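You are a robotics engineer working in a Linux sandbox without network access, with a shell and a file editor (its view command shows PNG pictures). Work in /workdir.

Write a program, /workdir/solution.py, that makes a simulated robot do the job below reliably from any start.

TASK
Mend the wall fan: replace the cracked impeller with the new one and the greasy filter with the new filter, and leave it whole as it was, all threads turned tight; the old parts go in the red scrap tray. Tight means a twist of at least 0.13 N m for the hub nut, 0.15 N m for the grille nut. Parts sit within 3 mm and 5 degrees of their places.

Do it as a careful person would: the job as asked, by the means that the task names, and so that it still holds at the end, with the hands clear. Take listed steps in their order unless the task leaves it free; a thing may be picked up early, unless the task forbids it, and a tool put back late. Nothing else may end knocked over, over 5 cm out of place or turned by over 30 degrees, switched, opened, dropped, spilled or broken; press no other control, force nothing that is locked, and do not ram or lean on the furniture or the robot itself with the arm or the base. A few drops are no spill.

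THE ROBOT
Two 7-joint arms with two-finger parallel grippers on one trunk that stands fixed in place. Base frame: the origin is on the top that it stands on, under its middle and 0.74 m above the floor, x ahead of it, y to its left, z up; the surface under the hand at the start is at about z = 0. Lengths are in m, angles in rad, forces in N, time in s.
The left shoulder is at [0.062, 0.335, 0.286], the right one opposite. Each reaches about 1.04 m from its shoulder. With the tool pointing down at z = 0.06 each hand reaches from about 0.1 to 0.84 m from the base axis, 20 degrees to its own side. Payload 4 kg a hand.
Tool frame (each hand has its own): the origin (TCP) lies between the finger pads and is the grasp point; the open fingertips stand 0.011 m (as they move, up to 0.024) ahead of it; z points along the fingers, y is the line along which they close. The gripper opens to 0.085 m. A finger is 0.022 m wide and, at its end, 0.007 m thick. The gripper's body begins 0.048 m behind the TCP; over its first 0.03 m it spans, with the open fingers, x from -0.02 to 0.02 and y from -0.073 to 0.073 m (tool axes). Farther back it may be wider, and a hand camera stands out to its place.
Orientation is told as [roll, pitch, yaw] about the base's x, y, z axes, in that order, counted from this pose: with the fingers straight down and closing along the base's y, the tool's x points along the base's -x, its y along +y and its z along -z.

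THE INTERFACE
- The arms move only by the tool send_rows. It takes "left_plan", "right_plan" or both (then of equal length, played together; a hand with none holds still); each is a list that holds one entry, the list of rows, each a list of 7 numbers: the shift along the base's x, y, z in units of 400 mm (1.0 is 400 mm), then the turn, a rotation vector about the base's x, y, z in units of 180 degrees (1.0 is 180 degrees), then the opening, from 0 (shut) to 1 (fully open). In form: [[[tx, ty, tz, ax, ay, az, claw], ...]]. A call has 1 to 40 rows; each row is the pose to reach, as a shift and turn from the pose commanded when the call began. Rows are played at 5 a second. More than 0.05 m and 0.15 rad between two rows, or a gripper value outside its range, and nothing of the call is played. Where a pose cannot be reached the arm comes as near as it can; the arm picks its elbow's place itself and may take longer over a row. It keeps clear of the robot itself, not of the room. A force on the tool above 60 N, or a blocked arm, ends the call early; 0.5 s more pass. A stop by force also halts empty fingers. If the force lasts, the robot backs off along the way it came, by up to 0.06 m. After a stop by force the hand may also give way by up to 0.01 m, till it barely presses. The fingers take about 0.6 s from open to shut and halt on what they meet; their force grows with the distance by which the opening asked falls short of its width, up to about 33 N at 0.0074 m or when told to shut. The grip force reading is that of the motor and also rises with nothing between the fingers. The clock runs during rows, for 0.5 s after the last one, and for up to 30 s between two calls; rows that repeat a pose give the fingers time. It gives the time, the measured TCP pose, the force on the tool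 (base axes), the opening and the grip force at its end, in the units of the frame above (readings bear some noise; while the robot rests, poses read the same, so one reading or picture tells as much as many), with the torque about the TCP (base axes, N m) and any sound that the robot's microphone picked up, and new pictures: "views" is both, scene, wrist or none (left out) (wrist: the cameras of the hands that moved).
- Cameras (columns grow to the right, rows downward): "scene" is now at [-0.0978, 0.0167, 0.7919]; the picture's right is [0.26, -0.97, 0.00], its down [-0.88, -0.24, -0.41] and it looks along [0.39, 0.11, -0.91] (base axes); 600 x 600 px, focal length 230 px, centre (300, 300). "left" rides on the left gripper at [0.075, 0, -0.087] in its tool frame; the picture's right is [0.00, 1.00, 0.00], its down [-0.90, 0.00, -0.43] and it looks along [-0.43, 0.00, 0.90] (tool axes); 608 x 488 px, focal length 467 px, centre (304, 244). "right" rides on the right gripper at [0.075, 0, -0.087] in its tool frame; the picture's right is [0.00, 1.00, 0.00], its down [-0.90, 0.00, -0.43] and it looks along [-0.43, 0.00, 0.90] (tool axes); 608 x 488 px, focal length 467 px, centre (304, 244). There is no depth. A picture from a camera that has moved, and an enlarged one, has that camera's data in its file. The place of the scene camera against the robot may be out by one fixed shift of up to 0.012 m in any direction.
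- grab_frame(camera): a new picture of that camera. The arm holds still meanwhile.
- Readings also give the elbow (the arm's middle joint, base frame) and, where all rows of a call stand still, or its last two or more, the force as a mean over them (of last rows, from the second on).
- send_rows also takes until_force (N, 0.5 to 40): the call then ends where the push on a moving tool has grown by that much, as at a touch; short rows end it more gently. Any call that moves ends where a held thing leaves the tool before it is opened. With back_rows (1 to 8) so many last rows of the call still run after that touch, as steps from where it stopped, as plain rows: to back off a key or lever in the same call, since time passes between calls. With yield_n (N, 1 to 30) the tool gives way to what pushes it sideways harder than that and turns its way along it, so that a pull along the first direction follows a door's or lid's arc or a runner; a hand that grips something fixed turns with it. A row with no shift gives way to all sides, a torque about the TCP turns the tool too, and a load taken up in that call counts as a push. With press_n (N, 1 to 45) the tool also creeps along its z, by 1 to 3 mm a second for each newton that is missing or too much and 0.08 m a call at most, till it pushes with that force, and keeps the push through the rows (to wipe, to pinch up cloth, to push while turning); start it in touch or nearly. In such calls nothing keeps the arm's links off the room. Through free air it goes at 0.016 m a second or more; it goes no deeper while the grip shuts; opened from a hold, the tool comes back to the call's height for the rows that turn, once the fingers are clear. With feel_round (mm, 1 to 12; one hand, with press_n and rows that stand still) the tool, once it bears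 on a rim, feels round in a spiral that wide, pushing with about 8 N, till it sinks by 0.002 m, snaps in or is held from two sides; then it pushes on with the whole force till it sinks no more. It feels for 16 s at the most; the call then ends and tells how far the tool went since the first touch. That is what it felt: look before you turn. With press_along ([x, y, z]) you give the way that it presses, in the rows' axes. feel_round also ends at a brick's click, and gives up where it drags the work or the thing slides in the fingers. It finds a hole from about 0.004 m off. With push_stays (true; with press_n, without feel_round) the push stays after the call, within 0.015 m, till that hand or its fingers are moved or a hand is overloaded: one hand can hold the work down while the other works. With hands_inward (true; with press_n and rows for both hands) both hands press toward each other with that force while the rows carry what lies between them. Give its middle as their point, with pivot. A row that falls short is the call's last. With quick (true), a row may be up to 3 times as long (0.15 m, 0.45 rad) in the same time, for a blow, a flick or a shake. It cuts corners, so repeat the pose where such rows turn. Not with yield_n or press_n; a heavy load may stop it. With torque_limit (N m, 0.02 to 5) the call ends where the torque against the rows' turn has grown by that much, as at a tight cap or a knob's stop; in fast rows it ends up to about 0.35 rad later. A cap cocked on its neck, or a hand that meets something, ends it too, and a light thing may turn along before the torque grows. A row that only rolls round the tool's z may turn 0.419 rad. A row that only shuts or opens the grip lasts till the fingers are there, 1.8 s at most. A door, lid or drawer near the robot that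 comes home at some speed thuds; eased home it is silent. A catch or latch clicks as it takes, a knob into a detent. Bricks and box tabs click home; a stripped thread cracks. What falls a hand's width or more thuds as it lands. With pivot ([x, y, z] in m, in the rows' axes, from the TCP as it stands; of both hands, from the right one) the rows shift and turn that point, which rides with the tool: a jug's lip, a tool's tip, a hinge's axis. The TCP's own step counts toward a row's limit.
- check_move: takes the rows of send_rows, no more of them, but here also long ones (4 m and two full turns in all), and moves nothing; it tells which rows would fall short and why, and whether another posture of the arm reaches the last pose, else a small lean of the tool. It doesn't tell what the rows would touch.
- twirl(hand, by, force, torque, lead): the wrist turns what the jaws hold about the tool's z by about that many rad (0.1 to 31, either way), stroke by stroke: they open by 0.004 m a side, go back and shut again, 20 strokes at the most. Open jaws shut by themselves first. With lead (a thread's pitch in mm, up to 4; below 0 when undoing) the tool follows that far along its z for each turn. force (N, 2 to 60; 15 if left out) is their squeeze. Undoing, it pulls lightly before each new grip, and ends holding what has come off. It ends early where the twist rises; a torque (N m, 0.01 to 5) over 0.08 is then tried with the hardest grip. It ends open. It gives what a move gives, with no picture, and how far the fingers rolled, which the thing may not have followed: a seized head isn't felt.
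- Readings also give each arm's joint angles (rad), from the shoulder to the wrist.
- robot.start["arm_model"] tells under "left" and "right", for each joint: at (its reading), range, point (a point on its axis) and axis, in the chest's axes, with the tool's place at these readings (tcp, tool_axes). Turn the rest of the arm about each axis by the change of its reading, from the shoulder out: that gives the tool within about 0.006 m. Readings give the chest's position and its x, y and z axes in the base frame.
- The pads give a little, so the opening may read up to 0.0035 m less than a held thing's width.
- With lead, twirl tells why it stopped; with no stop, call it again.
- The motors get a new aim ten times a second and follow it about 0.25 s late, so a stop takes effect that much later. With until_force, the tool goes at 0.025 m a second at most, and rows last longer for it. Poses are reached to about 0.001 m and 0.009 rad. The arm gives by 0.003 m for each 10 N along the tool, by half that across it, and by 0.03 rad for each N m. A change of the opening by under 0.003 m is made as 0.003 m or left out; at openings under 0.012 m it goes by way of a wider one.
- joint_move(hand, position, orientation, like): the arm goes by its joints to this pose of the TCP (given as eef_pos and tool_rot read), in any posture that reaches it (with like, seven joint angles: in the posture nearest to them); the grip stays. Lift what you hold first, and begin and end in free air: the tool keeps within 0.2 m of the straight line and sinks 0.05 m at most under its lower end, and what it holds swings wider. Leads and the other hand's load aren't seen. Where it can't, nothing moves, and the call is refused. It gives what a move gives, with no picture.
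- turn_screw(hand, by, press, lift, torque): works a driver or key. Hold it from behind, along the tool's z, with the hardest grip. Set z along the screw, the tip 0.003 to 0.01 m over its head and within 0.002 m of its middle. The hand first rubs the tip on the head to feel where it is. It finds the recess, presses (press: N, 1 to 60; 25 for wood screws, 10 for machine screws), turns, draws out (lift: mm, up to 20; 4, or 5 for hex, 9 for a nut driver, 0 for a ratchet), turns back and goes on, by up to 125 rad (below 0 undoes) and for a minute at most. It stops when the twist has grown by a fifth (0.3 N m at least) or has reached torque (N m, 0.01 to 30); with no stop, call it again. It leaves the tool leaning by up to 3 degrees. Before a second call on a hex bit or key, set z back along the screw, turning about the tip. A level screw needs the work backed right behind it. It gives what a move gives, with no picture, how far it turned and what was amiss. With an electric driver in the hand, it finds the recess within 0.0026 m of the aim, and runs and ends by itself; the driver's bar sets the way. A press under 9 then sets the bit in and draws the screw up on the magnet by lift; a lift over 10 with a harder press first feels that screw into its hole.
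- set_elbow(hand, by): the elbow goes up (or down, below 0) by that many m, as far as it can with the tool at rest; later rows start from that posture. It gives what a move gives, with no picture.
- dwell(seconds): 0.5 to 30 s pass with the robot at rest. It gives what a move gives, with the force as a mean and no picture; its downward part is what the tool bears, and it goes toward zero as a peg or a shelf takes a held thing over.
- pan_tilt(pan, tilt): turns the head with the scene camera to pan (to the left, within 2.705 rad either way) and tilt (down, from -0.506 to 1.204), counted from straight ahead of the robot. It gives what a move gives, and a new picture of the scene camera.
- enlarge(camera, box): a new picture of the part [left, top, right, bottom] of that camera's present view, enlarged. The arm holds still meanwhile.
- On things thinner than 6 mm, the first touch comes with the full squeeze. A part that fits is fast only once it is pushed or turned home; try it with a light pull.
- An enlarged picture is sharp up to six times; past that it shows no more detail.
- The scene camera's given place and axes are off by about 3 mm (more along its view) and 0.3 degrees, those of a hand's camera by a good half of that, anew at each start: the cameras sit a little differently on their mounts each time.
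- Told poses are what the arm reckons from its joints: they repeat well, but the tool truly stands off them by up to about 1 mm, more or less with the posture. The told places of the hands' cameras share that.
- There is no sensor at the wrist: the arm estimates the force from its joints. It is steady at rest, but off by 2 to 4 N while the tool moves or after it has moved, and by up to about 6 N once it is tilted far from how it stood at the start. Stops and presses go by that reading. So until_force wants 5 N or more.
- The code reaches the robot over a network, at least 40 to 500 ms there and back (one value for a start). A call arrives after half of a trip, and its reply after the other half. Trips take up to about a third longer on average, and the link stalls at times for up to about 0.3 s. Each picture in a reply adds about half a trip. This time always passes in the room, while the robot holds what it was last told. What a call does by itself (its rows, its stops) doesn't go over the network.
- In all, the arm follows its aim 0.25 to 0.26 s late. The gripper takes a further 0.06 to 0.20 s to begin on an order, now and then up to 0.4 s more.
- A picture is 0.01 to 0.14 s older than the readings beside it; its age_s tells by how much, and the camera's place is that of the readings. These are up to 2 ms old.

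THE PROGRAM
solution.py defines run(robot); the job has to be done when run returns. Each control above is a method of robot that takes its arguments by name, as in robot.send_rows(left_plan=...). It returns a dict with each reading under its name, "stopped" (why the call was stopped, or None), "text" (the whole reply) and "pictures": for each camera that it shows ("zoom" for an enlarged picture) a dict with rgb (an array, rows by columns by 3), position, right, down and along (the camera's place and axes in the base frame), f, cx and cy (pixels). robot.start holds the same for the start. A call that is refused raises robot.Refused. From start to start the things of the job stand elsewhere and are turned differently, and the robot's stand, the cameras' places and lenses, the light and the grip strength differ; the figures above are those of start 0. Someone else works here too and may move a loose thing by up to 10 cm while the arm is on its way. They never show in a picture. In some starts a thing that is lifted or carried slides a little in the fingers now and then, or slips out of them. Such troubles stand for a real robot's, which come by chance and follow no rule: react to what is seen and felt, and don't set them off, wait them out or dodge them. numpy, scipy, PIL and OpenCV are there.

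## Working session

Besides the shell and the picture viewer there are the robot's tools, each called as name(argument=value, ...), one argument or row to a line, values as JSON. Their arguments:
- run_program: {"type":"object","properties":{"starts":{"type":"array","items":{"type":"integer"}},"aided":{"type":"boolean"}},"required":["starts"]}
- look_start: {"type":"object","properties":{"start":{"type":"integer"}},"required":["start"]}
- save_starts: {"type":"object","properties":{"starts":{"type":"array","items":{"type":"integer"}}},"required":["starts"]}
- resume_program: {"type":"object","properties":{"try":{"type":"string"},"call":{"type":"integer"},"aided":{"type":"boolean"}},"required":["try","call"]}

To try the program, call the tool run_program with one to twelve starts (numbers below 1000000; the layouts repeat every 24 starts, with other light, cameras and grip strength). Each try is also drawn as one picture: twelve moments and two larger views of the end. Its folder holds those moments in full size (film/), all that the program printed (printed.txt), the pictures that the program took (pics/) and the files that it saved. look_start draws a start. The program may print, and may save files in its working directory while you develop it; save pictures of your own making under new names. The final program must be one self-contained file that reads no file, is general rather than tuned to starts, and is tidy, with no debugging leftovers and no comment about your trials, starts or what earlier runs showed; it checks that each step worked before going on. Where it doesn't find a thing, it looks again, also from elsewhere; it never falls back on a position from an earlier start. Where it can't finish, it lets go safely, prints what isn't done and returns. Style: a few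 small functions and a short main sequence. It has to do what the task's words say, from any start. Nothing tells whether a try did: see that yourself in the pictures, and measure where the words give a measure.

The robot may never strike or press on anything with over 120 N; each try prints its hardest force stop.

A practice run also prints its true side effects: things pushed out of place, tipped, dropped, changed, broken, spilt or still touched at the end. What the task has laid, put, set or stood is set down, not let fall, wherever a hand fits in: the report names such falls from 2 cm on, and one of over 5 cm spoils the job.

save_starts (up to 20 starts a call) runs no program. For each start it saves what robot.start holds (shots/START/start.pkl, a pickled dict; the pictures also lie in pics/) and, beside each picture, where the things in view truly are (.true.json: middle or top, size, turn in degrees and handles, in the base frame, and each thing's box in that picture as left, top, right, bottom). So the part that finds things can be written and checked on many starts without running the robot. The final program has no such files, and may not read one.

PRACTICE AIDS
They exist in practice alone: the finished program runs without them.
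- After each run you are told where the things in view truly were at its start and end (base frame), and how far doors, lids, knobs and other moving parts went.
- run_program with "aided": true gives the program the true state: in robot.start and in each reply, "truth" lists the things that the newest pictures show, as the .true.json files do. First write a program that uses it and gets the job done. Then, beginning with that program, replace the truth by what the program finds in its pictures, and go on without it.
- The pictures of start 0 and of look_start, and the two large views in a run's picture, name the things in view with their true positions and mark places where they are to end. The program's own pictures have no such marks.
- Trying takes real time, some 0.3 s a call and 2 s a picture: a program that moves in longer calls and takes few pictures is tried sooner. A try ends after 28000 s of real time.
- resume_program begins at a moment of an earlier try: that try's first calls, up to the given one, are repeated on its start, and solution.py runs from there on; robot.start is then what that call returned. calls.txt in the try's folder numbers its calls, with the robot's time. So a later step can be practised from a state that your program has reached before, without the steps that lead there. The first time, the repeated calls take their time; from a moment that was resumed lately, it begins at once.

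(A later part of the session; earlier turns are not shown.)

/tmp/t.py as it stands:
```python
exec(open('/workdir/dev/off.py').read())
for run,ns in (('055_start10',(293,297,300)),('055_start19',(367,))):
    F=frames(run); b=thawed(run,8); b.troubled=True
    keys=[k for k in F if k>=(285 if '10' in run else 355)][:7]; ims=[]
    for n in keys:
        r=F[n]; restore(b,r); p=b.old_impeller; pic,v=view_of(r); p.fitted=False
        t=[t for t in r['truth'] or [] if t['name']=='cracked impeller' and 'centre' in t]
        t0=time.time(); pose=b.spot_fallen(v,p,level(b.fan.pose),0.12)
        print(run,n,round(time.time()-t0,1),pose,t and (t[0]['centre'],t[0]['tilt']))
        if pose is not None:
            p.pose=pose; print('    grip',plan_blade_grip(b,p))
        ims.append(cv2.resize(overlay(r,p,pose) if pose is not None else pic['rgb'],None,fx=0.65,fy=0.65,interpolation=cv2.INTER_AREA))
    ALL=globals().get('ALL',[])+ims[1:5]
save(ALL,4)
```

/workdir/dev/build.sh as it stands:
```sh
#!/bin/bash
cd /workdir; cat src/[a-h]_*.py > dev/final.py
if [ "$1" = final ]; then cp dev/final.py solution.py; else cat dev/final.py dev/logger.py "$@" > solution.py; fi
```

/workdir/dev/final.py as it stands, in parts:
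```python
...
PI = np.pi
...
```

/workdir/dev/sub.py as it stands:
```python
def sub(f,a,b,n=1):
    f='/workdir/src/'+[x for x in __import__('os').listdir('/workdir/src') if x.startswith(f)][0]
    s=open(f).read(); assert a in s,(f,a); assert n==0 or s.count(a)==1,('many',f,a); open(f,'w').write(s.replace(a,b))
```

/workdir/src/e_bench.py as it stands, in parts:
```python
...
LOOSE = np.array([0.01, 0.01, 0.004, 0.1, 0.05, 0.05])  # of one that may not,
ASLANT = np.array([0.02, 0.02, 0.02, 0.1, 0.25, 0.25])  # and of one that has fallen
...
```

View /tmp/a.png

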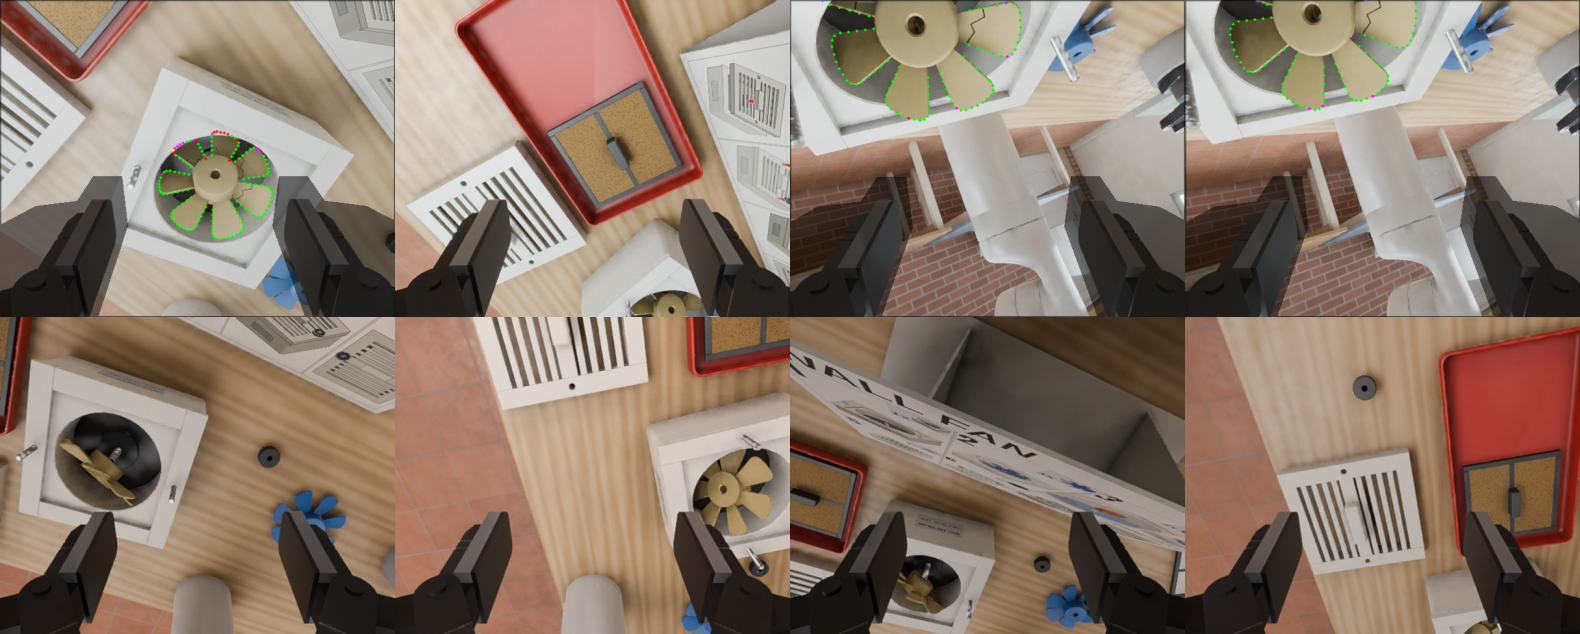

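```bash
cd /workdir && python3 - <<'EOF'
import sys; sys.path.insert(0,'dev')
from sub import sub
sub('e','''            tries += [(0, part.pose, 0.01, LOOSE)] if part.pose[4:].any() else []
''','''            tries += [(0, part.pose, 0.01, LOOSE)] if part.pose[4:].any() else []
        if part.radius and not part.lies:       # an impeller can lodge steeply in the duct
            tries += [(0, np.r_[self.fan.pose[:2], 0.058, yaw, 1, 0], 0.025, ASLANT, 0.006) for yaw in np.arange(12) * PI / 6]
''')
EOF
dev/build.sh final; sed -i 's/pose=b.spot_fallen/t0=time.time(); pose=b.spot_fallen/; s/print(run,n,pose,/print(run,n,round(time.time()-t0,1),pose,/' /tmp/t.py; python3 /tmp/t.py
```

```text
055_start10 285 2.7 [ 0.3251  0.307   0.029  -0.1588  0.0073 -0.0028] ([0.326, 0.306, 0.04], 0)
    grip None
055_start10 293 3.2 [ 0.326   0.3074  0.0566 -0.3133  0.8691 -0.3245] ([0.336, 0.307, 0.064], 53)
    grip [ 0.2987  0.2968  0.0898 -2.9256  0.      0.    ]
055_start10 297 2.1 None ([0.336, 0.307, 0.064], 53)
055_start10 299 3.2 [ 0.3262  0.3076  0.0569 -0.3102  0.8532 -0.3102] ([0.336, 0.307, 0.064], 53)
    grip [ 0.2981  0.2971  0.0897 -2.9306  0.      0.    ]
055_start10 306 3.4 [0.3268 0.3077 0.057  0.9686 0.6803 0.6441] ([0.336, 0.308, 0.064], 53)
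    grip [ 0.2989  0.2971  0.0899 -2.9278  0.      0.    ]
055_start10 308 3.8 [ 0.3266  0.3078  0.057   5.9711  0.8625 -0.3174] ([0.336, 0.308, 0.064], 53)
    grip [ 0.299   0.2972  0.0901 -2.9286  0.      0.    ]
055_start10 315 3.5 [0.3267 0.3078 0.0569 0.9706 0.6815 0.6449] ([0.336, 0.308, 0.064], 53)
    grip [ 0.299   0.2971  0.0899 -2.9264  0.      0.    ]
055_start19 355 2.9 None ([0.341, 0.334, 0.062], 119)
055_start19 357 3.1 None ([0.341, 0.334, 0.062], 119)
055_start19 359 3.3 None ([0.341, 0.334, 0.062], 119)
055_start19 361 3.1 None ([0.341, 0.334, 0.062], 119)
055_start19 363 2.0 None ([0.341, 0.334, 0.062], 119)
055_start19 367 2.0 None ([0.341, 0.334, 0.062], 119)
055_start19 372 2.6 None ([0.341, 0.334, 0.062], 119)
```

View /tmp/a.png

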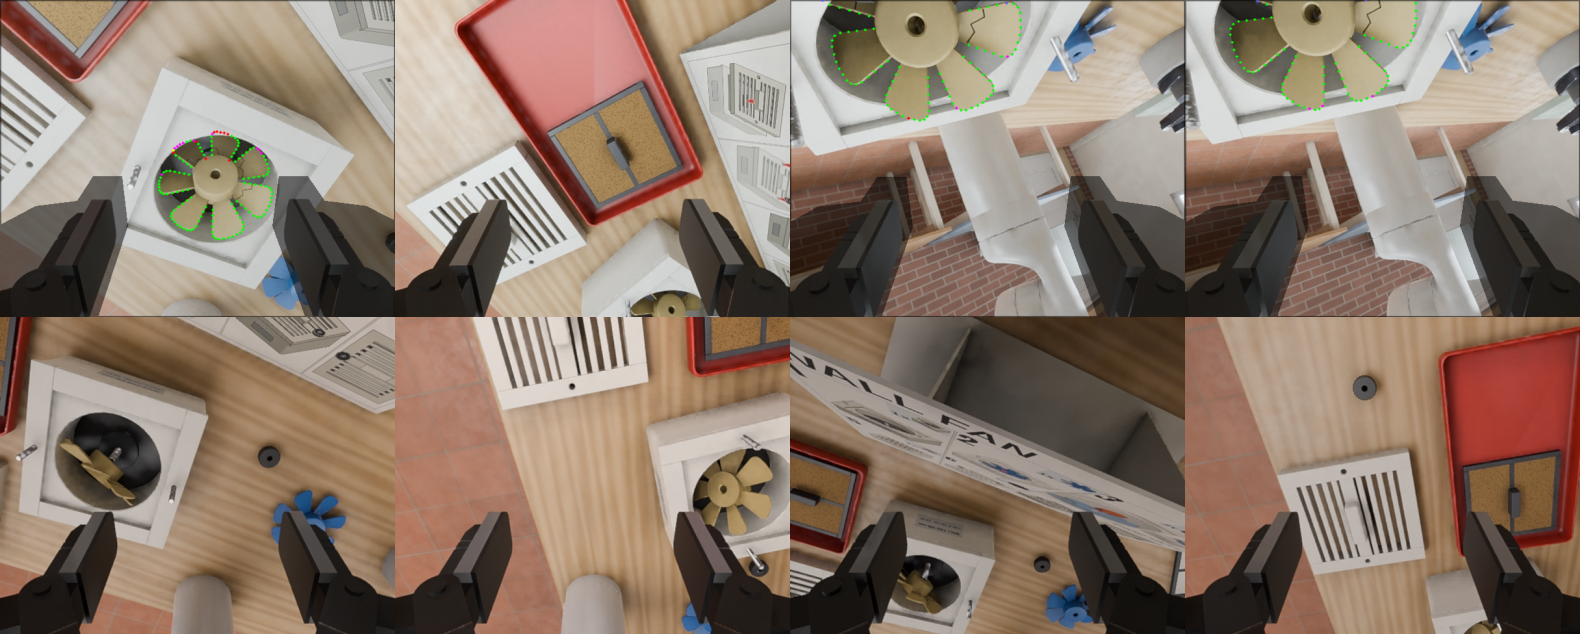

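```bash
cd /workdir; ls; ls keep dev; wc -l src/*.py; diff -r src keep/src3
```

```text
dev
keep
pics
runs
shots
solution.py
src
start0
dev:
build.sh
camcheck.py
e1.py
e10.py
e11.py
e12.py
e13.py
e14.py
e2.py
e3.py
e4.py
e5.py
e6.py
e7.py
e8.py
e9.py
ev.py
final.py
heights.py
jumps.py
lib0.py
lib1.py
logger.py
mock.py
mont.py
moved.py
off.py
plan_view.py
reach.py
rect.py
resume.py
seq.py
show.sh
slides.py
slip.py
slips.py
sub.py
t2.py
t3.py
t4.py
t_hold.py
t_rank.py
t_scene.py
t_survey.py
tip.py
topdown.py

keep:
src2
src3
v1.py
v2.py
v3.py
   69 src/a_head.py
  162 src/b_parts.py
  171 src/c_see.py
  140 src/d_arm.py
  209 src/e_bench.py
  155 src/f_plan.py
  243 src/g_handle.py
  273 src/h_steps.py
 1422 total
diff -r src/b_parts.py keep/src3/b_parts.py
80,81c80
<     lie: int = 0                # which of these it does; 1 also for an impeller that is held by a blade
<     offset: float = 0.0         # how far from its middle, along the hand's x, it is held then
---
>     lie: int = 0                # which of these it does
diff -r src/e_bench.py keep/src3/e_bench.py
59c59
<         """How high the tray stands under these points, or the fan's studs, handle, grille, rim, ledge, blades and hub."""
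---
>         """How high the fan stands under these points: its studs, handle, grille, rim, ledge, blades and hub."""
64,65c64
<         tray = np.select([self.tray.holds(points, 0.01), self.tray.distance(points) < 0.002], [0.004, self.tray.height])
<         return np.select(zones, [tray, 0.109, 0.115, 0.099, 0.079, 0.072, 0.038], 0.052)
---
>         return np.select(zones, [0, 0.109, 0.115, 0.099, 0.079, 0.072, 0.038], 0.052)
147,148d145
<         if part.radius and not part.lies:       # an impeller can lodge steeply in the duct
<             tries += [(0, np.r_[self.fan.pose[:2], 0.058, yaw, 1, 0], 0.025, ASLANT, 0.006) for yaw in np.arange(12) * PI / 6]
diff -r src/f_plan.py keep/src3/f_plan.py
10d9
< BLADE = 0.028                                        # the width of an impeller's blade
52,53c51,52
<     # A nut is taken with the edge of the pads, away from what the hand leans away from.
<     hands[:, :2] += turned([0.005 * np.sign(lean) + 0.004 * lean if part.pitch else part.offset, 0], hands[:, 3])
---
>     if part.pitch:      # a nut is taken with the edge of the pads, away from what the hand leans away from
>         hands[:, :2] += turned([0.005 * np.sign(lean) + 0.004 * lean, 0], hands[:, 3])
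94,109d92
< 
< 
< def plan_blade_grip(bench, impeller):
<     """A hand pose on the tip of a blade of a fallen impeller, or None if no blade stands clear enough for that."""
<     arm, shape, grips = bench.arm, hand_shape(BLADE + 0.013), []
<     for yaw, side, lean in product(np.arange(7) * impeller.period, (-1, 1), LEANS):
<         left, right = placed(np.c_[turned([(0.046, 0.0127), (0.046, -0.0155)], yaw), (0.007, 0.007)], impeller.pose)
<         turn = (np.arctan2(*(left - right)[1::-1]) - side * PI / 2 - arm.heading(left)) % (2 * PI) - 2 * PI
<         hand = np.r_[(left + right) / 2, arm.heading(left) + turn, lean, 0]
<         hand[:3] = placed([(0.006 * side, 0, -0.007)], hand)[0]
<         points = placed(shape, hand)
<         room = (points[:, 2] - bench.relief(points)).min()
<         if TURN_LOW < turn < TURN_HIGH and room > 0.002 and arm.reaches(np.array([hand, hand + UP * HOVER])).all():
<             if bench.rise_needed(hand, shape, 0.003, impeller, bench.fan, bench.tray) < 0:
<                 grips.append((3 * abs(lean) + 0.1 * abs(turn + PI) + 0.3 * (side < 0) - 50 * hand[2], hand))
<     return min(grips, key=lambda grip: grip[0], default=(0, None))[1]
diff -r src/g_handle.py keep/src3/g_handle.py
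61,67c61,62
< def approach(bench, part, plan, width=None):
<     """Bring the open fingers round a part, following it if it is moved. `plan` gives the hand's pose on it, or None."""
<     def grip():
<         hand = plan()
<         if hand is None:
<             raise Trouble(f'there is no way to grip the {part.name}')
<         return hand
---
> def approach(bench, part, plan):
>     """Bring the open fingers round a part, following it if it is moved. `plan` gives the hand's pose on it."""
70c65
<         above, opening = grip() + UP * HOVER, (width or part.width) + (0.013 if part.radius or part.pitch else 0.024)
---
>         above, opening = plan() + UP * HOVER, part.width + (0.013 if part.radius or part.pitch else 0.024)
73c68
<         hand = grip()
---
>         hand = plan()
115,116c110,114
<         return plan_grip(bench, part, targets(), leans)
<     if plan() is None:
---
>         hand = plan_grip(bench, part, targets(), leans)
>         if hand is None:
>             raise Trouble(f'there is no way to grip the {part.name}')
>         return hand
>     if plan_grip(bench, part, targets(), leans) is None:
123,139d120
< def pick_by_blade(bench, impeller):
<     """Take a fallen impeller by a blade, if one stands clear; it is then carried as it hangs. Tell whether it was taken."""
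<     arm, impeller.lie, impeller.offset = bench.arm, 0, 0.0
<     if impeller.fitted or plan_blade_grip(bench, impeller) is None:
<         return False
<     impeller.lie = 1
<     approach(bench, impeller, lambda: plan_blade_grip(bench, impeller), BLADE)
<     arm.grip(0)
<     lowest = placed(impeller.footprint(), impeller.pose)[:, 2].min() - 0.006
<     bench.held, bench.hold = impeller, (level(impeller.pose, lowest, impeller.pose[3]), arm.pose)
<     impeller.offset = turned((arm.pose - impeller.pose)[:2], -arm.pose[3])[0]
<     lift(bench)
<     if impeller.pose[2] - lowest > 0.022:
<         raise Trouble(f'the {impeller.name} hangs too steeply to be laid in the tray')
<     return True
< 
< 
189a171,175
>     def plan():
>         hand = plan_tip(bench, nut, nut.pose)
>         if hand is None or not nut.lie:
>             raise Trouble(f'the {nut.name} does not lie as it did')
>         return hand
191c177
<     approach(bench, nut, lambda: plan_tip(bench, nut, nut.pose) if nut.lie else None)
---
>     approach(bench, nut, plan)
diff -r src/h_steps.py keep/src3/h_steps.py
181,182c181
<     if not (part.radius and pick_by_blade(bench, part)):
<         pick(bench, part, spots)
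---
>     pick(bench, part, spots)
```

```bash
cd /workdir; cat src/a_head.py src/b_parts.py src/c_see.py
```

```text
"""Mend the wall fan: take it apart, scrap the old filter and impeller, fit the new ones, close it again.

The left arm does the work while the right one is held up out of its way. Every part is found by fitting its
outline to the pictures, and every step is checked and, if need be, done again. Lengths are in m, angles in rad.
A pose is [x, y, z, yaw, pitch, roll]: of a thing's foot, or of the point where a hand's pads pinch.
"""
from contextlib import suppress
from copy import copy
from dataclasses import dataclass
from itertools import islice, product

import cv2
import numpy as np
from scipy import ndimage, optimize
from scipy.spatial.transform import Rotation

PI = np.pi
UP = np.array([0, 0, 1, 0, 0, 0])
YAW = np.array([0, 0, 0, 1, 0, 0])


class Trouble(Exception):
    """A step did not go as it should."""


def wrap(angle, period=2 * PI):
    return (angle + period / 2) % period - period / 2


def turned(xy, angle):
    """The points xy turned by the angle about the vertical."""
    x, y = np.moveaxis(np.asarray(xy, float), -1, 0)
    return np.stack([x * np.cos(angle) - y * np.sin(angle), x * np.sin(angle) + y * np.cos(angle)], -1)


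def attitude(pose):
    return Rotation.from_euler('ZYX', pose[..., 3:6])


def placed(points, pose):
    """Points that ride with a pose (or with each of many poses), in the base frame."""
    return np.asarray(points, float) @ attitude(pose).as_matrix().swapaxes(-1, -2) + pose[..., None, :3]


def carried(pose, before, after):
    """Where a pose ends up if it is fixed to another that goes from `before` to `after`."""
    turn = attitude(after) * attitude(before).inv()
    angles = (turn * attitude(pose)).as_euler('ZYX')
    yaw = pose[3] + after[3] - before[3]
    return np.r_[after[:3] + turn.apply(pose[:3] - before[:3]), yaw + wrap(angles[0] - yaw), angles[1:]]


def level(xy, z=0.0, yaw=0.0):
    return np.array([xy[0], xy[1], z, yaw, 0, 0])


def levelled(pose):
    return level(pose, *pose[2:4])


def apart(a, b):
    """The distance between two places as seen from above."""
    return np.linalg.norm(a[..., :2] - b[..., :2], axis=-1)


def gap(a, b):
    """The distance between two places in space."""
    return np.linalg.norm(a[..., :3] - b[..., :3], axis=-1)


# ---------------------------------------------------------------- the things and what they look like

# Weights of red, green and blue under which a thing stands out from what lies beside it.
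LIGHT, PALE, BLUE, RED, OLIVE, WOOD = np.array(
    [[.33, .33, .33], [-.6, 0, 1], [-.4, 0, .4], [.6, -.8, 0], [-1.1, 2, -.9], [-.3, 1, -.7]])
STUDS = 0.074


def edges(corners, colour, top, bottom=None, step=0.005):
    """Samples [x, y, top, bottom, outward normal, colour] along a line that has that colour on its left.

    Where its side faces the camera, an edge is seen at the height `bottom`, else at `top`.
    """
    corners, rows = np.c_[corners, np.broadcast_to(top, len(corners))], []
    for a, b in zip(corners, corners[1:]):
        count = int(np.ceil(apart(a, b) / step))
        for x, y, z in a + (b - a) * (np.arange(count)[:, None] + 0.5) / count:
            rows.append([x, y, z, z if bottom is None else bottom, *turned((b - a)[:2] / apart(a, b), -PI / 2), *colour])
    return np.array(rows)


def box(half_x, half_y, y=0.0):
    return np.array([(1, -1), (1, 1), (-1, 1), (-1, -1), (1, -1)]) * (half_x, half_y) + (0, y)


def ring(radius):
    return turned([radius * 1.005, 0], np.linspace(0, 2 * PI, 33))


def grille_outline(top):
    slots = [(side * (a + b) / 2, (b - a) / 2) for a, b in ((.0195, .0255), (.0325, .0395), (.0465, .0535), (.0605, .066))
             for side in (-1, 1)]
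    sides = [edges(box(0.064, half, y), -LIGHT, top, step=0.008) for y, half in slots]
    ends = [edges([(x, y - x / 40), (x, y + x / 40)], -LIGHT, top, step=0.001) for y, _ in slots for x in (-0.064, 0.064)]
    return np.vstack([edges(box(0.085, 0.085), PALE, top, 0), *sides, *ends])


def filter_outline(colour):
    pads = np.vstack([edges(box(0.055, 0.026, y), colour, 0.006) for y in (-0.029, 0.029)])
    return pads[np.linalg.norm(pads[:, :2], axis=1) > 0.028]


def impeller_outline(colour, with_bore):
    blade = np.array([(.0226, -.0084, .0055), (.0458, -.0155, .0028), (.0508, -.0126, .0037), (.0529, -.0008, .0079),
                      (.0511, .0098, .0115), (.0464, .0127, .0119), (.0231, .0077, .0100)])
    blades = [edges(turned(blade[:, :2], k * 2 * PI / 7), colour, blade[:, 2]) for k in range(7)]
    return np.vstack(blades + [edges(ring(0.0043)[::2], -LIGHT, 0.0245)] * with_bore)


def side_outline(profile, colour):
    """Of a nut with these radii at these heights that lies on its side, its top toward x."""
    half = np.array([(z - 0.0114, -radius) for radius, z in profile])
    rows = edges(np.vstack([half, half[::-1] * (1, -1), half[:1]]), colour, 0, step=0.002)
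    radii = np.interp(rows[:, 0], half[:, 0], -half[:, 1])
    rows[:, 2:4] = radii.max() + np.outer(np.sqrt(np.maximum(radii ** 2 - rows[:, 1] ** 2, 0.05 * radii ** 2)), (1, -1))
    return rows


CLOSED_FAN = grille_outline(0.099)
OPEN_FAN = np.vstack([edges(box(0.085, 0.085), PALE, 0.079, 0), edges(box(0.064, 0.064), -LIGHT, 0.079)])


@dataclass(eq=False)
class Thing:
    """Something on the table. Its footprint is a box with these half sizes, widened all round by the radius."""
    name: str
    half: tuple
    radius: float
    height: float
    outline: np.ndarray = None
    period: float = PI          # turned by this it looks the same; 0 if it is round
    pinch: float = 0.0          # how far over its foot the pads hold it
    width: float = 0.0          # how wide it is there
    seat: tuple = None          # its place in the fan: how far along the line of the studs, and how high
    pitch: float = 0.0          # of its thread
    travel: float = 0.0         # how far it goes down its thread
    ramp: float = 1e-6          # how far behind its front it reaches its height
    lies: tuple = ()            # a nut's outlines when it stands, lies on its side and lies upside down
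    lie: int = 0                # which of these it does; 1 also for an impeller that is held by a blade
    offset: float = 0.0         # how far from its middle, along the hand's x, it is held then
    tone: callable = None       # tells which pixels of the fan have a nut's colour
    fitted: bool = False
    pose: np.ndarray = None

    def set_lie(self, lie):
        if self.lies:
            self.lie, self.outline = lie, self.lies[lie]
            self.half, self.radius, self.period = ((self.width / 2,) * 2, 0, 2 * PI) if lie == 1 else ((0, 0), self.width / 2, 0)

    def pinch_at(self, lean):
        """How high a leaning hand holds it, so that the lower corner of the fingertips stays clear."""
        return self.pinch + 0.011 * abs(np.sin(lean)) - 0.0045 * (1 - np.cos(lean))

    def own(self, xy):
        return turned(xy[..., :2] - self.pose[:2], -self.pose[3])

    def distance(self, xy):
        return np.linalg.norm(np.maximum(abs(self.own(xy)) - self.half, 0), axis=-1) - self.radius

    def holds(self, xy, margin=0.0):
        return (abs(self.own(xy)) <= np.array(self.half) - margin).all(-1)

    def top_at(self, xy, margin):
        share = np.clip((self.own(xy)[..., 0] + self.half[0] + self.radius + margin) / self.ramp, 0, 1)
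        return np.where(self.distance(xy) < margin, self.pose[2] + self.height * share, -np.inf)

    def footprint(self, z=0.0, margin=0.0):
        """Own points all over its footprint."""
        if self.radius:
            xy = np.vstack([ring(self.radius + margin)[::3], (0, 0)])
        else:
            xy = np.stack(np.meshgrid(*[np.linspace(-h - margin, h + margin, 5) for h in self.half]), -1).reshape(-1, 2)
        return np.c_[xy, np.full(len(xy), z)]

    def hull(self, pose, margin):
        """Points that enclose it when it is at this pose."""
        front = self.footprint(0, margin)
        back = front[front[:, 0] + self.half[0] + self.radius + 2 * margin > self.ramp] + (0, 0, self.height)
        return placed(np.vstack([front, back]), pose)


def dark(rgb):
    return rgb.mean(-1) < 0.62 * np.percentile(rgb.mean(-1), 75)


def orange(rgb):
    red, green, blue = np.moveaxis(rgb, -1, 0)
    return (red > 1.17 * green) & (abs((green - blue) - 0.34 * (red - blue)) < 0.16 * (red - blue))


def make_filter(name, colour, fitted):
    return Thing(name, (0.062, 0.062), 0, 0.021, filter_outline(colour), PI, 0.012, 0.012, (0, 0.072), fitted=fitted)


def make_impeller(name, colour, fitted):
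    return Thing(name, (0, 0), 0.053, 0.024, impeller_outline(colour, not fitted), 2 * PI / 7, 0.018, 0.040, (0, 0.028), fitted=fitted)


def make_grille_nut(x):
    colour = -0.7 * LIGHT
    bore = edges(ring(0.0037)[::2], colour, 0.016)
    lies = (np.vstack([edges(ring(0.0132), colour, 0.016, 0.006), bore]),
            side_outline([(0.0085, 0), (0.0085, 0.004), (0.0132, 0.006), (0.0132, 0.016)], colour),
            np.vstack([edges(ring(0.0132), colour, 0.010, 0), bore]))
    return Thing('grille nut', (0, 0), 0.0135, 0.016, lies[0], 0, 0.0065, 0.027, (x, 0.099), 0.001, 0.0061,
                 lies=lies, tone=dark, fitted=True)


def make_hub_nut():
    lies = (edges(ring(0.0128), RED, 0.0145, 0),
            side_outline([(0.0131, -0.0002), (0.0131, 0.0137), (0.0092, 0.0165), (0.004, 0.0182)], RED),
            np.vstack([edges(ring(0.0131), RED, 0.018, 0.005), edges(ring(0.0044)[::2], -LIGHT, 0.018)]))
    return Thing('hub nut', (0, 0), 0.013, 0.018, lies[0], 0, 0.0065, 0.026, (0, 0.052), 0.00125, 0.0068,
                 lies=lies, tone=orange, fitted=True)


def make_leaflet():
    corners = [(0.051, 0.21), (-0.0965, 0.21), (-0.0965, -0.21), (0.051, -0.21), (0.051, 0.21)]
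    outline = edges(corners, PALE, [0.265, 0, 0, 0.265, 0.265], step=0.008)
    return Thing('leaflet', (0.0965, 0.21), 0, 0.265, outline, 2 * PI, ramp=0.147)


# ---------------------------------------------------------------- seeing

class View:
    """A picture and its camera; `mount` corrects the camera's told place and axes, in the camera's own axes."""

    def __init__(self, picture, mount=np.zeros(6)):
        image = cv2.GaussianBlur(picture['rgb'].astype(np.float32), (0, 0), 0.7)
        self.image = image / np.percentile(image.mean(2), 75)
        self.clear = np.pad(np.ones(np.array(image.shape[:2]) - 4, np.uint8), 2)
        self.told = np.array(picture['position']), np.array([picture[k] for k in ('right', 'down', 'along')]).T
        self.focal, self.centre = picture['f'], np.array([picture['cx'], picture['cy']]) - 0.5
        self.remount(mount)

    def remount(self, mount):
        self.eye = self.told[0] + self.told[1] @ mount[:3]
        self.axes = self.told[1] @ Rotation.from_rotvec(mount[3:]).as_matrix()

    def moved(self, before, after):
        """This view, with its camera fixed to a pose that goes from `before` to `after`."""
        view, turn = copy(self), attitude(after) * attitude(before).inv()
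        view.eye, view.axes = after[:3] + turn.apply(self.eye - before[:3]), turn.as_matrix() @ self.axes
        return view

    def project(self, points):
        seen = (points - self.eye) @ self.axes
        return self.centre + self.focal * seen[..., :2] / np.maximum(seen[..., 2:], 1e-3)

    def sample(self, pixels):
        """The colours at these pixels, and whether each shows the scene."""
        pixels = np.clip(pixels, -9, 9999).astype(np.float32)
        return cv2.remap(self.image, pixels, None, cv2.INTER_LINEAR), cv2.remap(self.clear, pixels, None, cv2.INTER_NEAREST) > 0

    def hide(self, points, hidden=True):
        cv2.fillConvexPoly(self.clear, cv2.convexHull(self.project(points).round().astype(np.int32)), int(not hidden))

    def pixel_size(self, point):
        return np.linalg.norm(point - self.eye) / self.focal

    def slopes(self, corner, count, cell, z, colour):
        """A map of the level z, seen from above, of how this colour falls along x and y; long vectors are sharp edges."""
        grid = np.stack(np.meshgrid(*[c + cell * np.arange(count) for c in corner], [z], indexing='ij'), -1)[:, :, 0]
        image, clear = self.sample(self.project(grid))
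        fall = -np.dstack(np.gradient(cv2.GaussianBlur(image @ np.float32(colour), (0, 0), 1.0)))
        return fall / (np.linalg.norm(fall, axis=2, keepdims=True) + 0.025) * cv2.erode(np.uint8(clear), np.ones((7, 7)))[..., None]


def seen_points(outline, pose, view):
    """The outline's own points, each at the height at which this view shows it."""
    eye = attitude(pose).inv().apply(view.eye - pose[:3])[:2]
    facing = ((eye - outline[:, :2]) * outline[:, 4:6]).sum(1) > 0
    return np.c_[outline[:, :2], np.where(facing, outline[:, 3], outline[:, 2])]


def sharpened(weights, steps):
    """Large weights bring out the grain; where a step in colour is of the right kind, lean them toward that step."""
    lean = 0.13 * (weights ** 2).sum(1) * np.clip((steps * weights).sum(1) / 0.03, 0, 1)
    return weights + steps * (lean / (np.linalg.norm(steps, axis=1) + 0.1))[:, None]


def match(view, outline, pose, span):
    """Look across each edge sample for the picture's edge: own points, pixels found, normals, strength, in view."""
    own = seen_points(outline, pose, view)
    pixels = view.project(placed(own, pose))
    along = view.project(placed(own + 0.001 * np.c_[turned(outline[:, 4:6], PI / 2), np.zeros(len(own))], pose)) - pixels
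    normals = turned(along, PI / 2) / np.maximum(np.linalg.norm(along, axis=1, keepdims=True), 1e-9)
    offsets = np.arange(-np.ceil(span) - 1.5, np.ceil(span) + 1.6, 0.5)
    across = pixels[:, None] + offsets[:, None] * normals[:, None]
    lines = [view.sample(across + side * turned(normals, PI / 2)[:, None]) for side in (-1, 0, 1)]
    colours, clear = np.mean([colours for colours, _ in lines], axis=0), lines[1][1]
    colours /= 0.15 + 0.85 * colours.mean(2).max(1)[:, None, None]
    steps = colours[:, offsets < 0].mean(1) - colours[:, offsets > 0].mean(1)
    profile = np.einsum('nkc,nc->nk', colours, sharpened(outline[:, 6:9], steps))
    fall, rows = profile[:, :-4] - profile[:, 4:], np.arange(len(own))
    best = fall[:, 1:-1].argmax(1) + 1
    before, peak, after = fall[rows, best - 1], fall[rows, best], fall[rows, best + 1]
    shift = offsets[best + 2] + 0.25 * (before - after) / np.minimum(before - 2 * peak + after, -1e-9)
    found = clear.all(1) & (peak > 0.035) & (peak >= before) & (peak >= after)
    return own, pixels + shift[:, None] * normals, normals, found * np.minimum(peak / 0.09, 1), clear.all(1)


def misses(view, matched, pose):
    """By how many pixels the outline at this pose misses each edge that was found."""
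    own, pixels, normals, strength, _ = matched
    return ((view.project(placed(own, pose)) - pixels) * normals).sum(1)[strength > 0]


def fit(view, outline, pose, play, slack=0.003):
    """Refine a pose, each number within about its play; give it with the share of the outline that agrees."""
    start, pose, play = np.array(pose, float), np.array(pose, float), np.array(play)
    for span in np.maximum(slack / view.pixel_size(pose[:3]) * np.array([1, 0.5, 0.25]), 2):
        matched = match(view, outline, pose, span)
        if matched[3].sum() < 10:
            return pose, 0.0

        def errors(x):
            miss = misses(view, matched, start + x * play)
            return np.r_[np.sign(miss) * np.sqrt(np.log1p((3 * miss / span) ** 2)) * span / 3, x]
        pose = start + play * optimize.least_squares(errors, (pose - start) / np.maximum(play, 1e-9), max_nfev=15).x
    matched = match(view, outline, pose, 3)
    close = abs(misses(view, matched, pose)) < max(1.2, 0.0006 / view.pixel_size(pose[:3]))
    return pose, matched[3][matched[3] > 0][close].sum() / max(matched[4].sum(), 0.35 * len(outline))


def search(view, outline, near, radius, period):
    """The poses within the radius of `near` at which the outline covers the picture's edges, the best first."""
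    if near[4:].any():
        flat = levelled(near)
        return [carried(pose, flat, near) for pose in search(view.moved(near, flat), outline, flat, radius, period)]
    extent = np.linalg.norm(outline[:, :2], axis=1).max()
    cell = max(view.pixel_size(near[:3]), 0.001, extent / 45, radius / 300)
    yaws = near[3] + wrap(np.arange(0, period, 2.2 * cell / extent), period) if period else near[3:4]
    pad = int(1.3 * extent / cell) + 2
    size = 2 * (int(radius / cell) + pad) + 1
    corner = near[:2] - cell * (size // 2)
    kinds, layers = np.c_[outline[:, 6:9], np.round(outline[:, 2] / 0.06)], []
    for kind in np.unique(kinds, axis=0):
        layer = outline[(kinds == kind).all(1)]
        height = near[2] + np.median(layer[:, 2])
        layers.append((layer, height, view.slopes(corner, size, cell, height, kind[:3]).astype(np.float32)))
    best = np.full((size - 2 * pad,) * 2, -np.inf)
    best_yaw = np.zeros_like(best)
    for yaw in yaws:
        pose, score = level(near, near[2], yaw), 0
        for layer, height, slopes in layers:
            rays = placed(seen_points(layer, pose, view), pose) - view.eye
            cells = np.round(((view.eye + rays * (height - view.eye[2]) / rays[:, 2:])[:, :2] - near[:2]) / cell).astype(int) + pad
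            use = ((cells >= 0) & (cells <= 2 * pad)).all(1)
            stencil = np.zeros((2 * pad + 1, 2 * pad + 1, 2), np.float32)
            np.add.at(stencil, tuple(cells[use].T), turned(layer[use, 4:6], yaw))
            score = score + cv2.matchTemplate(slopes, stencil, cv2.TM_CCORR)
        best_yaw[score > best] = yaw
        best = np.maximum(best, score)
    peaks = np.argwhere((best == ndimage.maximum_filter(best, int(0.03 / cell) | 1)) & (best > 0.05 * len(outline)))
    peaks = peaks[np.argsort(-best[tuple(peaks.T)])]
    return [level(corner + cell * (peak + pad), near[2], best_yaw[tuple(peak)]) for peak in peaks]


def find_mount(views, outline, poses):
    """The correction of a hand camera under which all its views put one thing at one place; also that place."""
    matches = [match(view, outline, pose, 3) for view, pose in zip(views, poses)]
    start, play = level(poses[0], 0, poses[0][3]), np.array([.01, .01, 0, .05, 0, 0, .0025, .0025, .004, .004, .004, .004])

    def errors(x):
        for view in views:
            view.remount((x * play)[6:])
        return np.concatenate([x] + [3 * misses(view, matched, start + (x * play)[:6]) / np.sqrt(matched[3].sum())
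                                     for view, matched in zip(views, matches)])
    best = optimize.least_squares(errors, np.zeros(12), loss='soft_l1', f_scale=0.5).x * play
    return best[6:], start + best[:6]


def find_table(view, inside):
    """The table top: the rectangle round these points along whose sides the wood ends most clearly."""
    cell, count = 0.005, 440
    corner = inside.mean(0) - cell * count / 2
    slopes = view.slopes(corner, count, cell, 0.0, WOOD).reshape(-1, 2)
    cells = (cell * (np.indices((count, count)).reshape(2, -1).T - count / 2))[np.linalg.norm(slopes, axis=1) > 0.3]
    slopes = slopes[np.linalg.norm(slopes, axis=1) > 0.3]
    found = []
    for yaw in np.arange(0, PI / 2, 0.01):
        sides = []
        for normal in turned([1, 0], yaw + np.arange(4) * PI / 2):
            line = np.bincount(np.clip(cells @ normal / cell, 0, count).astype(int), slopes @ normal, count + 1)
            line[:int(((inside - inside.mean(0)) @ normal).max() / cell)] = 0
            sides.append((line.max(), line.argmax() * cell))
        found.append((sum(score for score, _ in sides), yaw, np.array([reach for _, reach in sides])))
    _, yaw, reach = max(found, key=lambda one: one[0])
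    middle = inside.mean(0) + turned((reach[:2] - reach[2:]) / 2, yaw)
    return Thing('table', tuple((reach[:2] + reach[2:]) / 2), 0, 0, pose=level(middle, 0, yaw))
```

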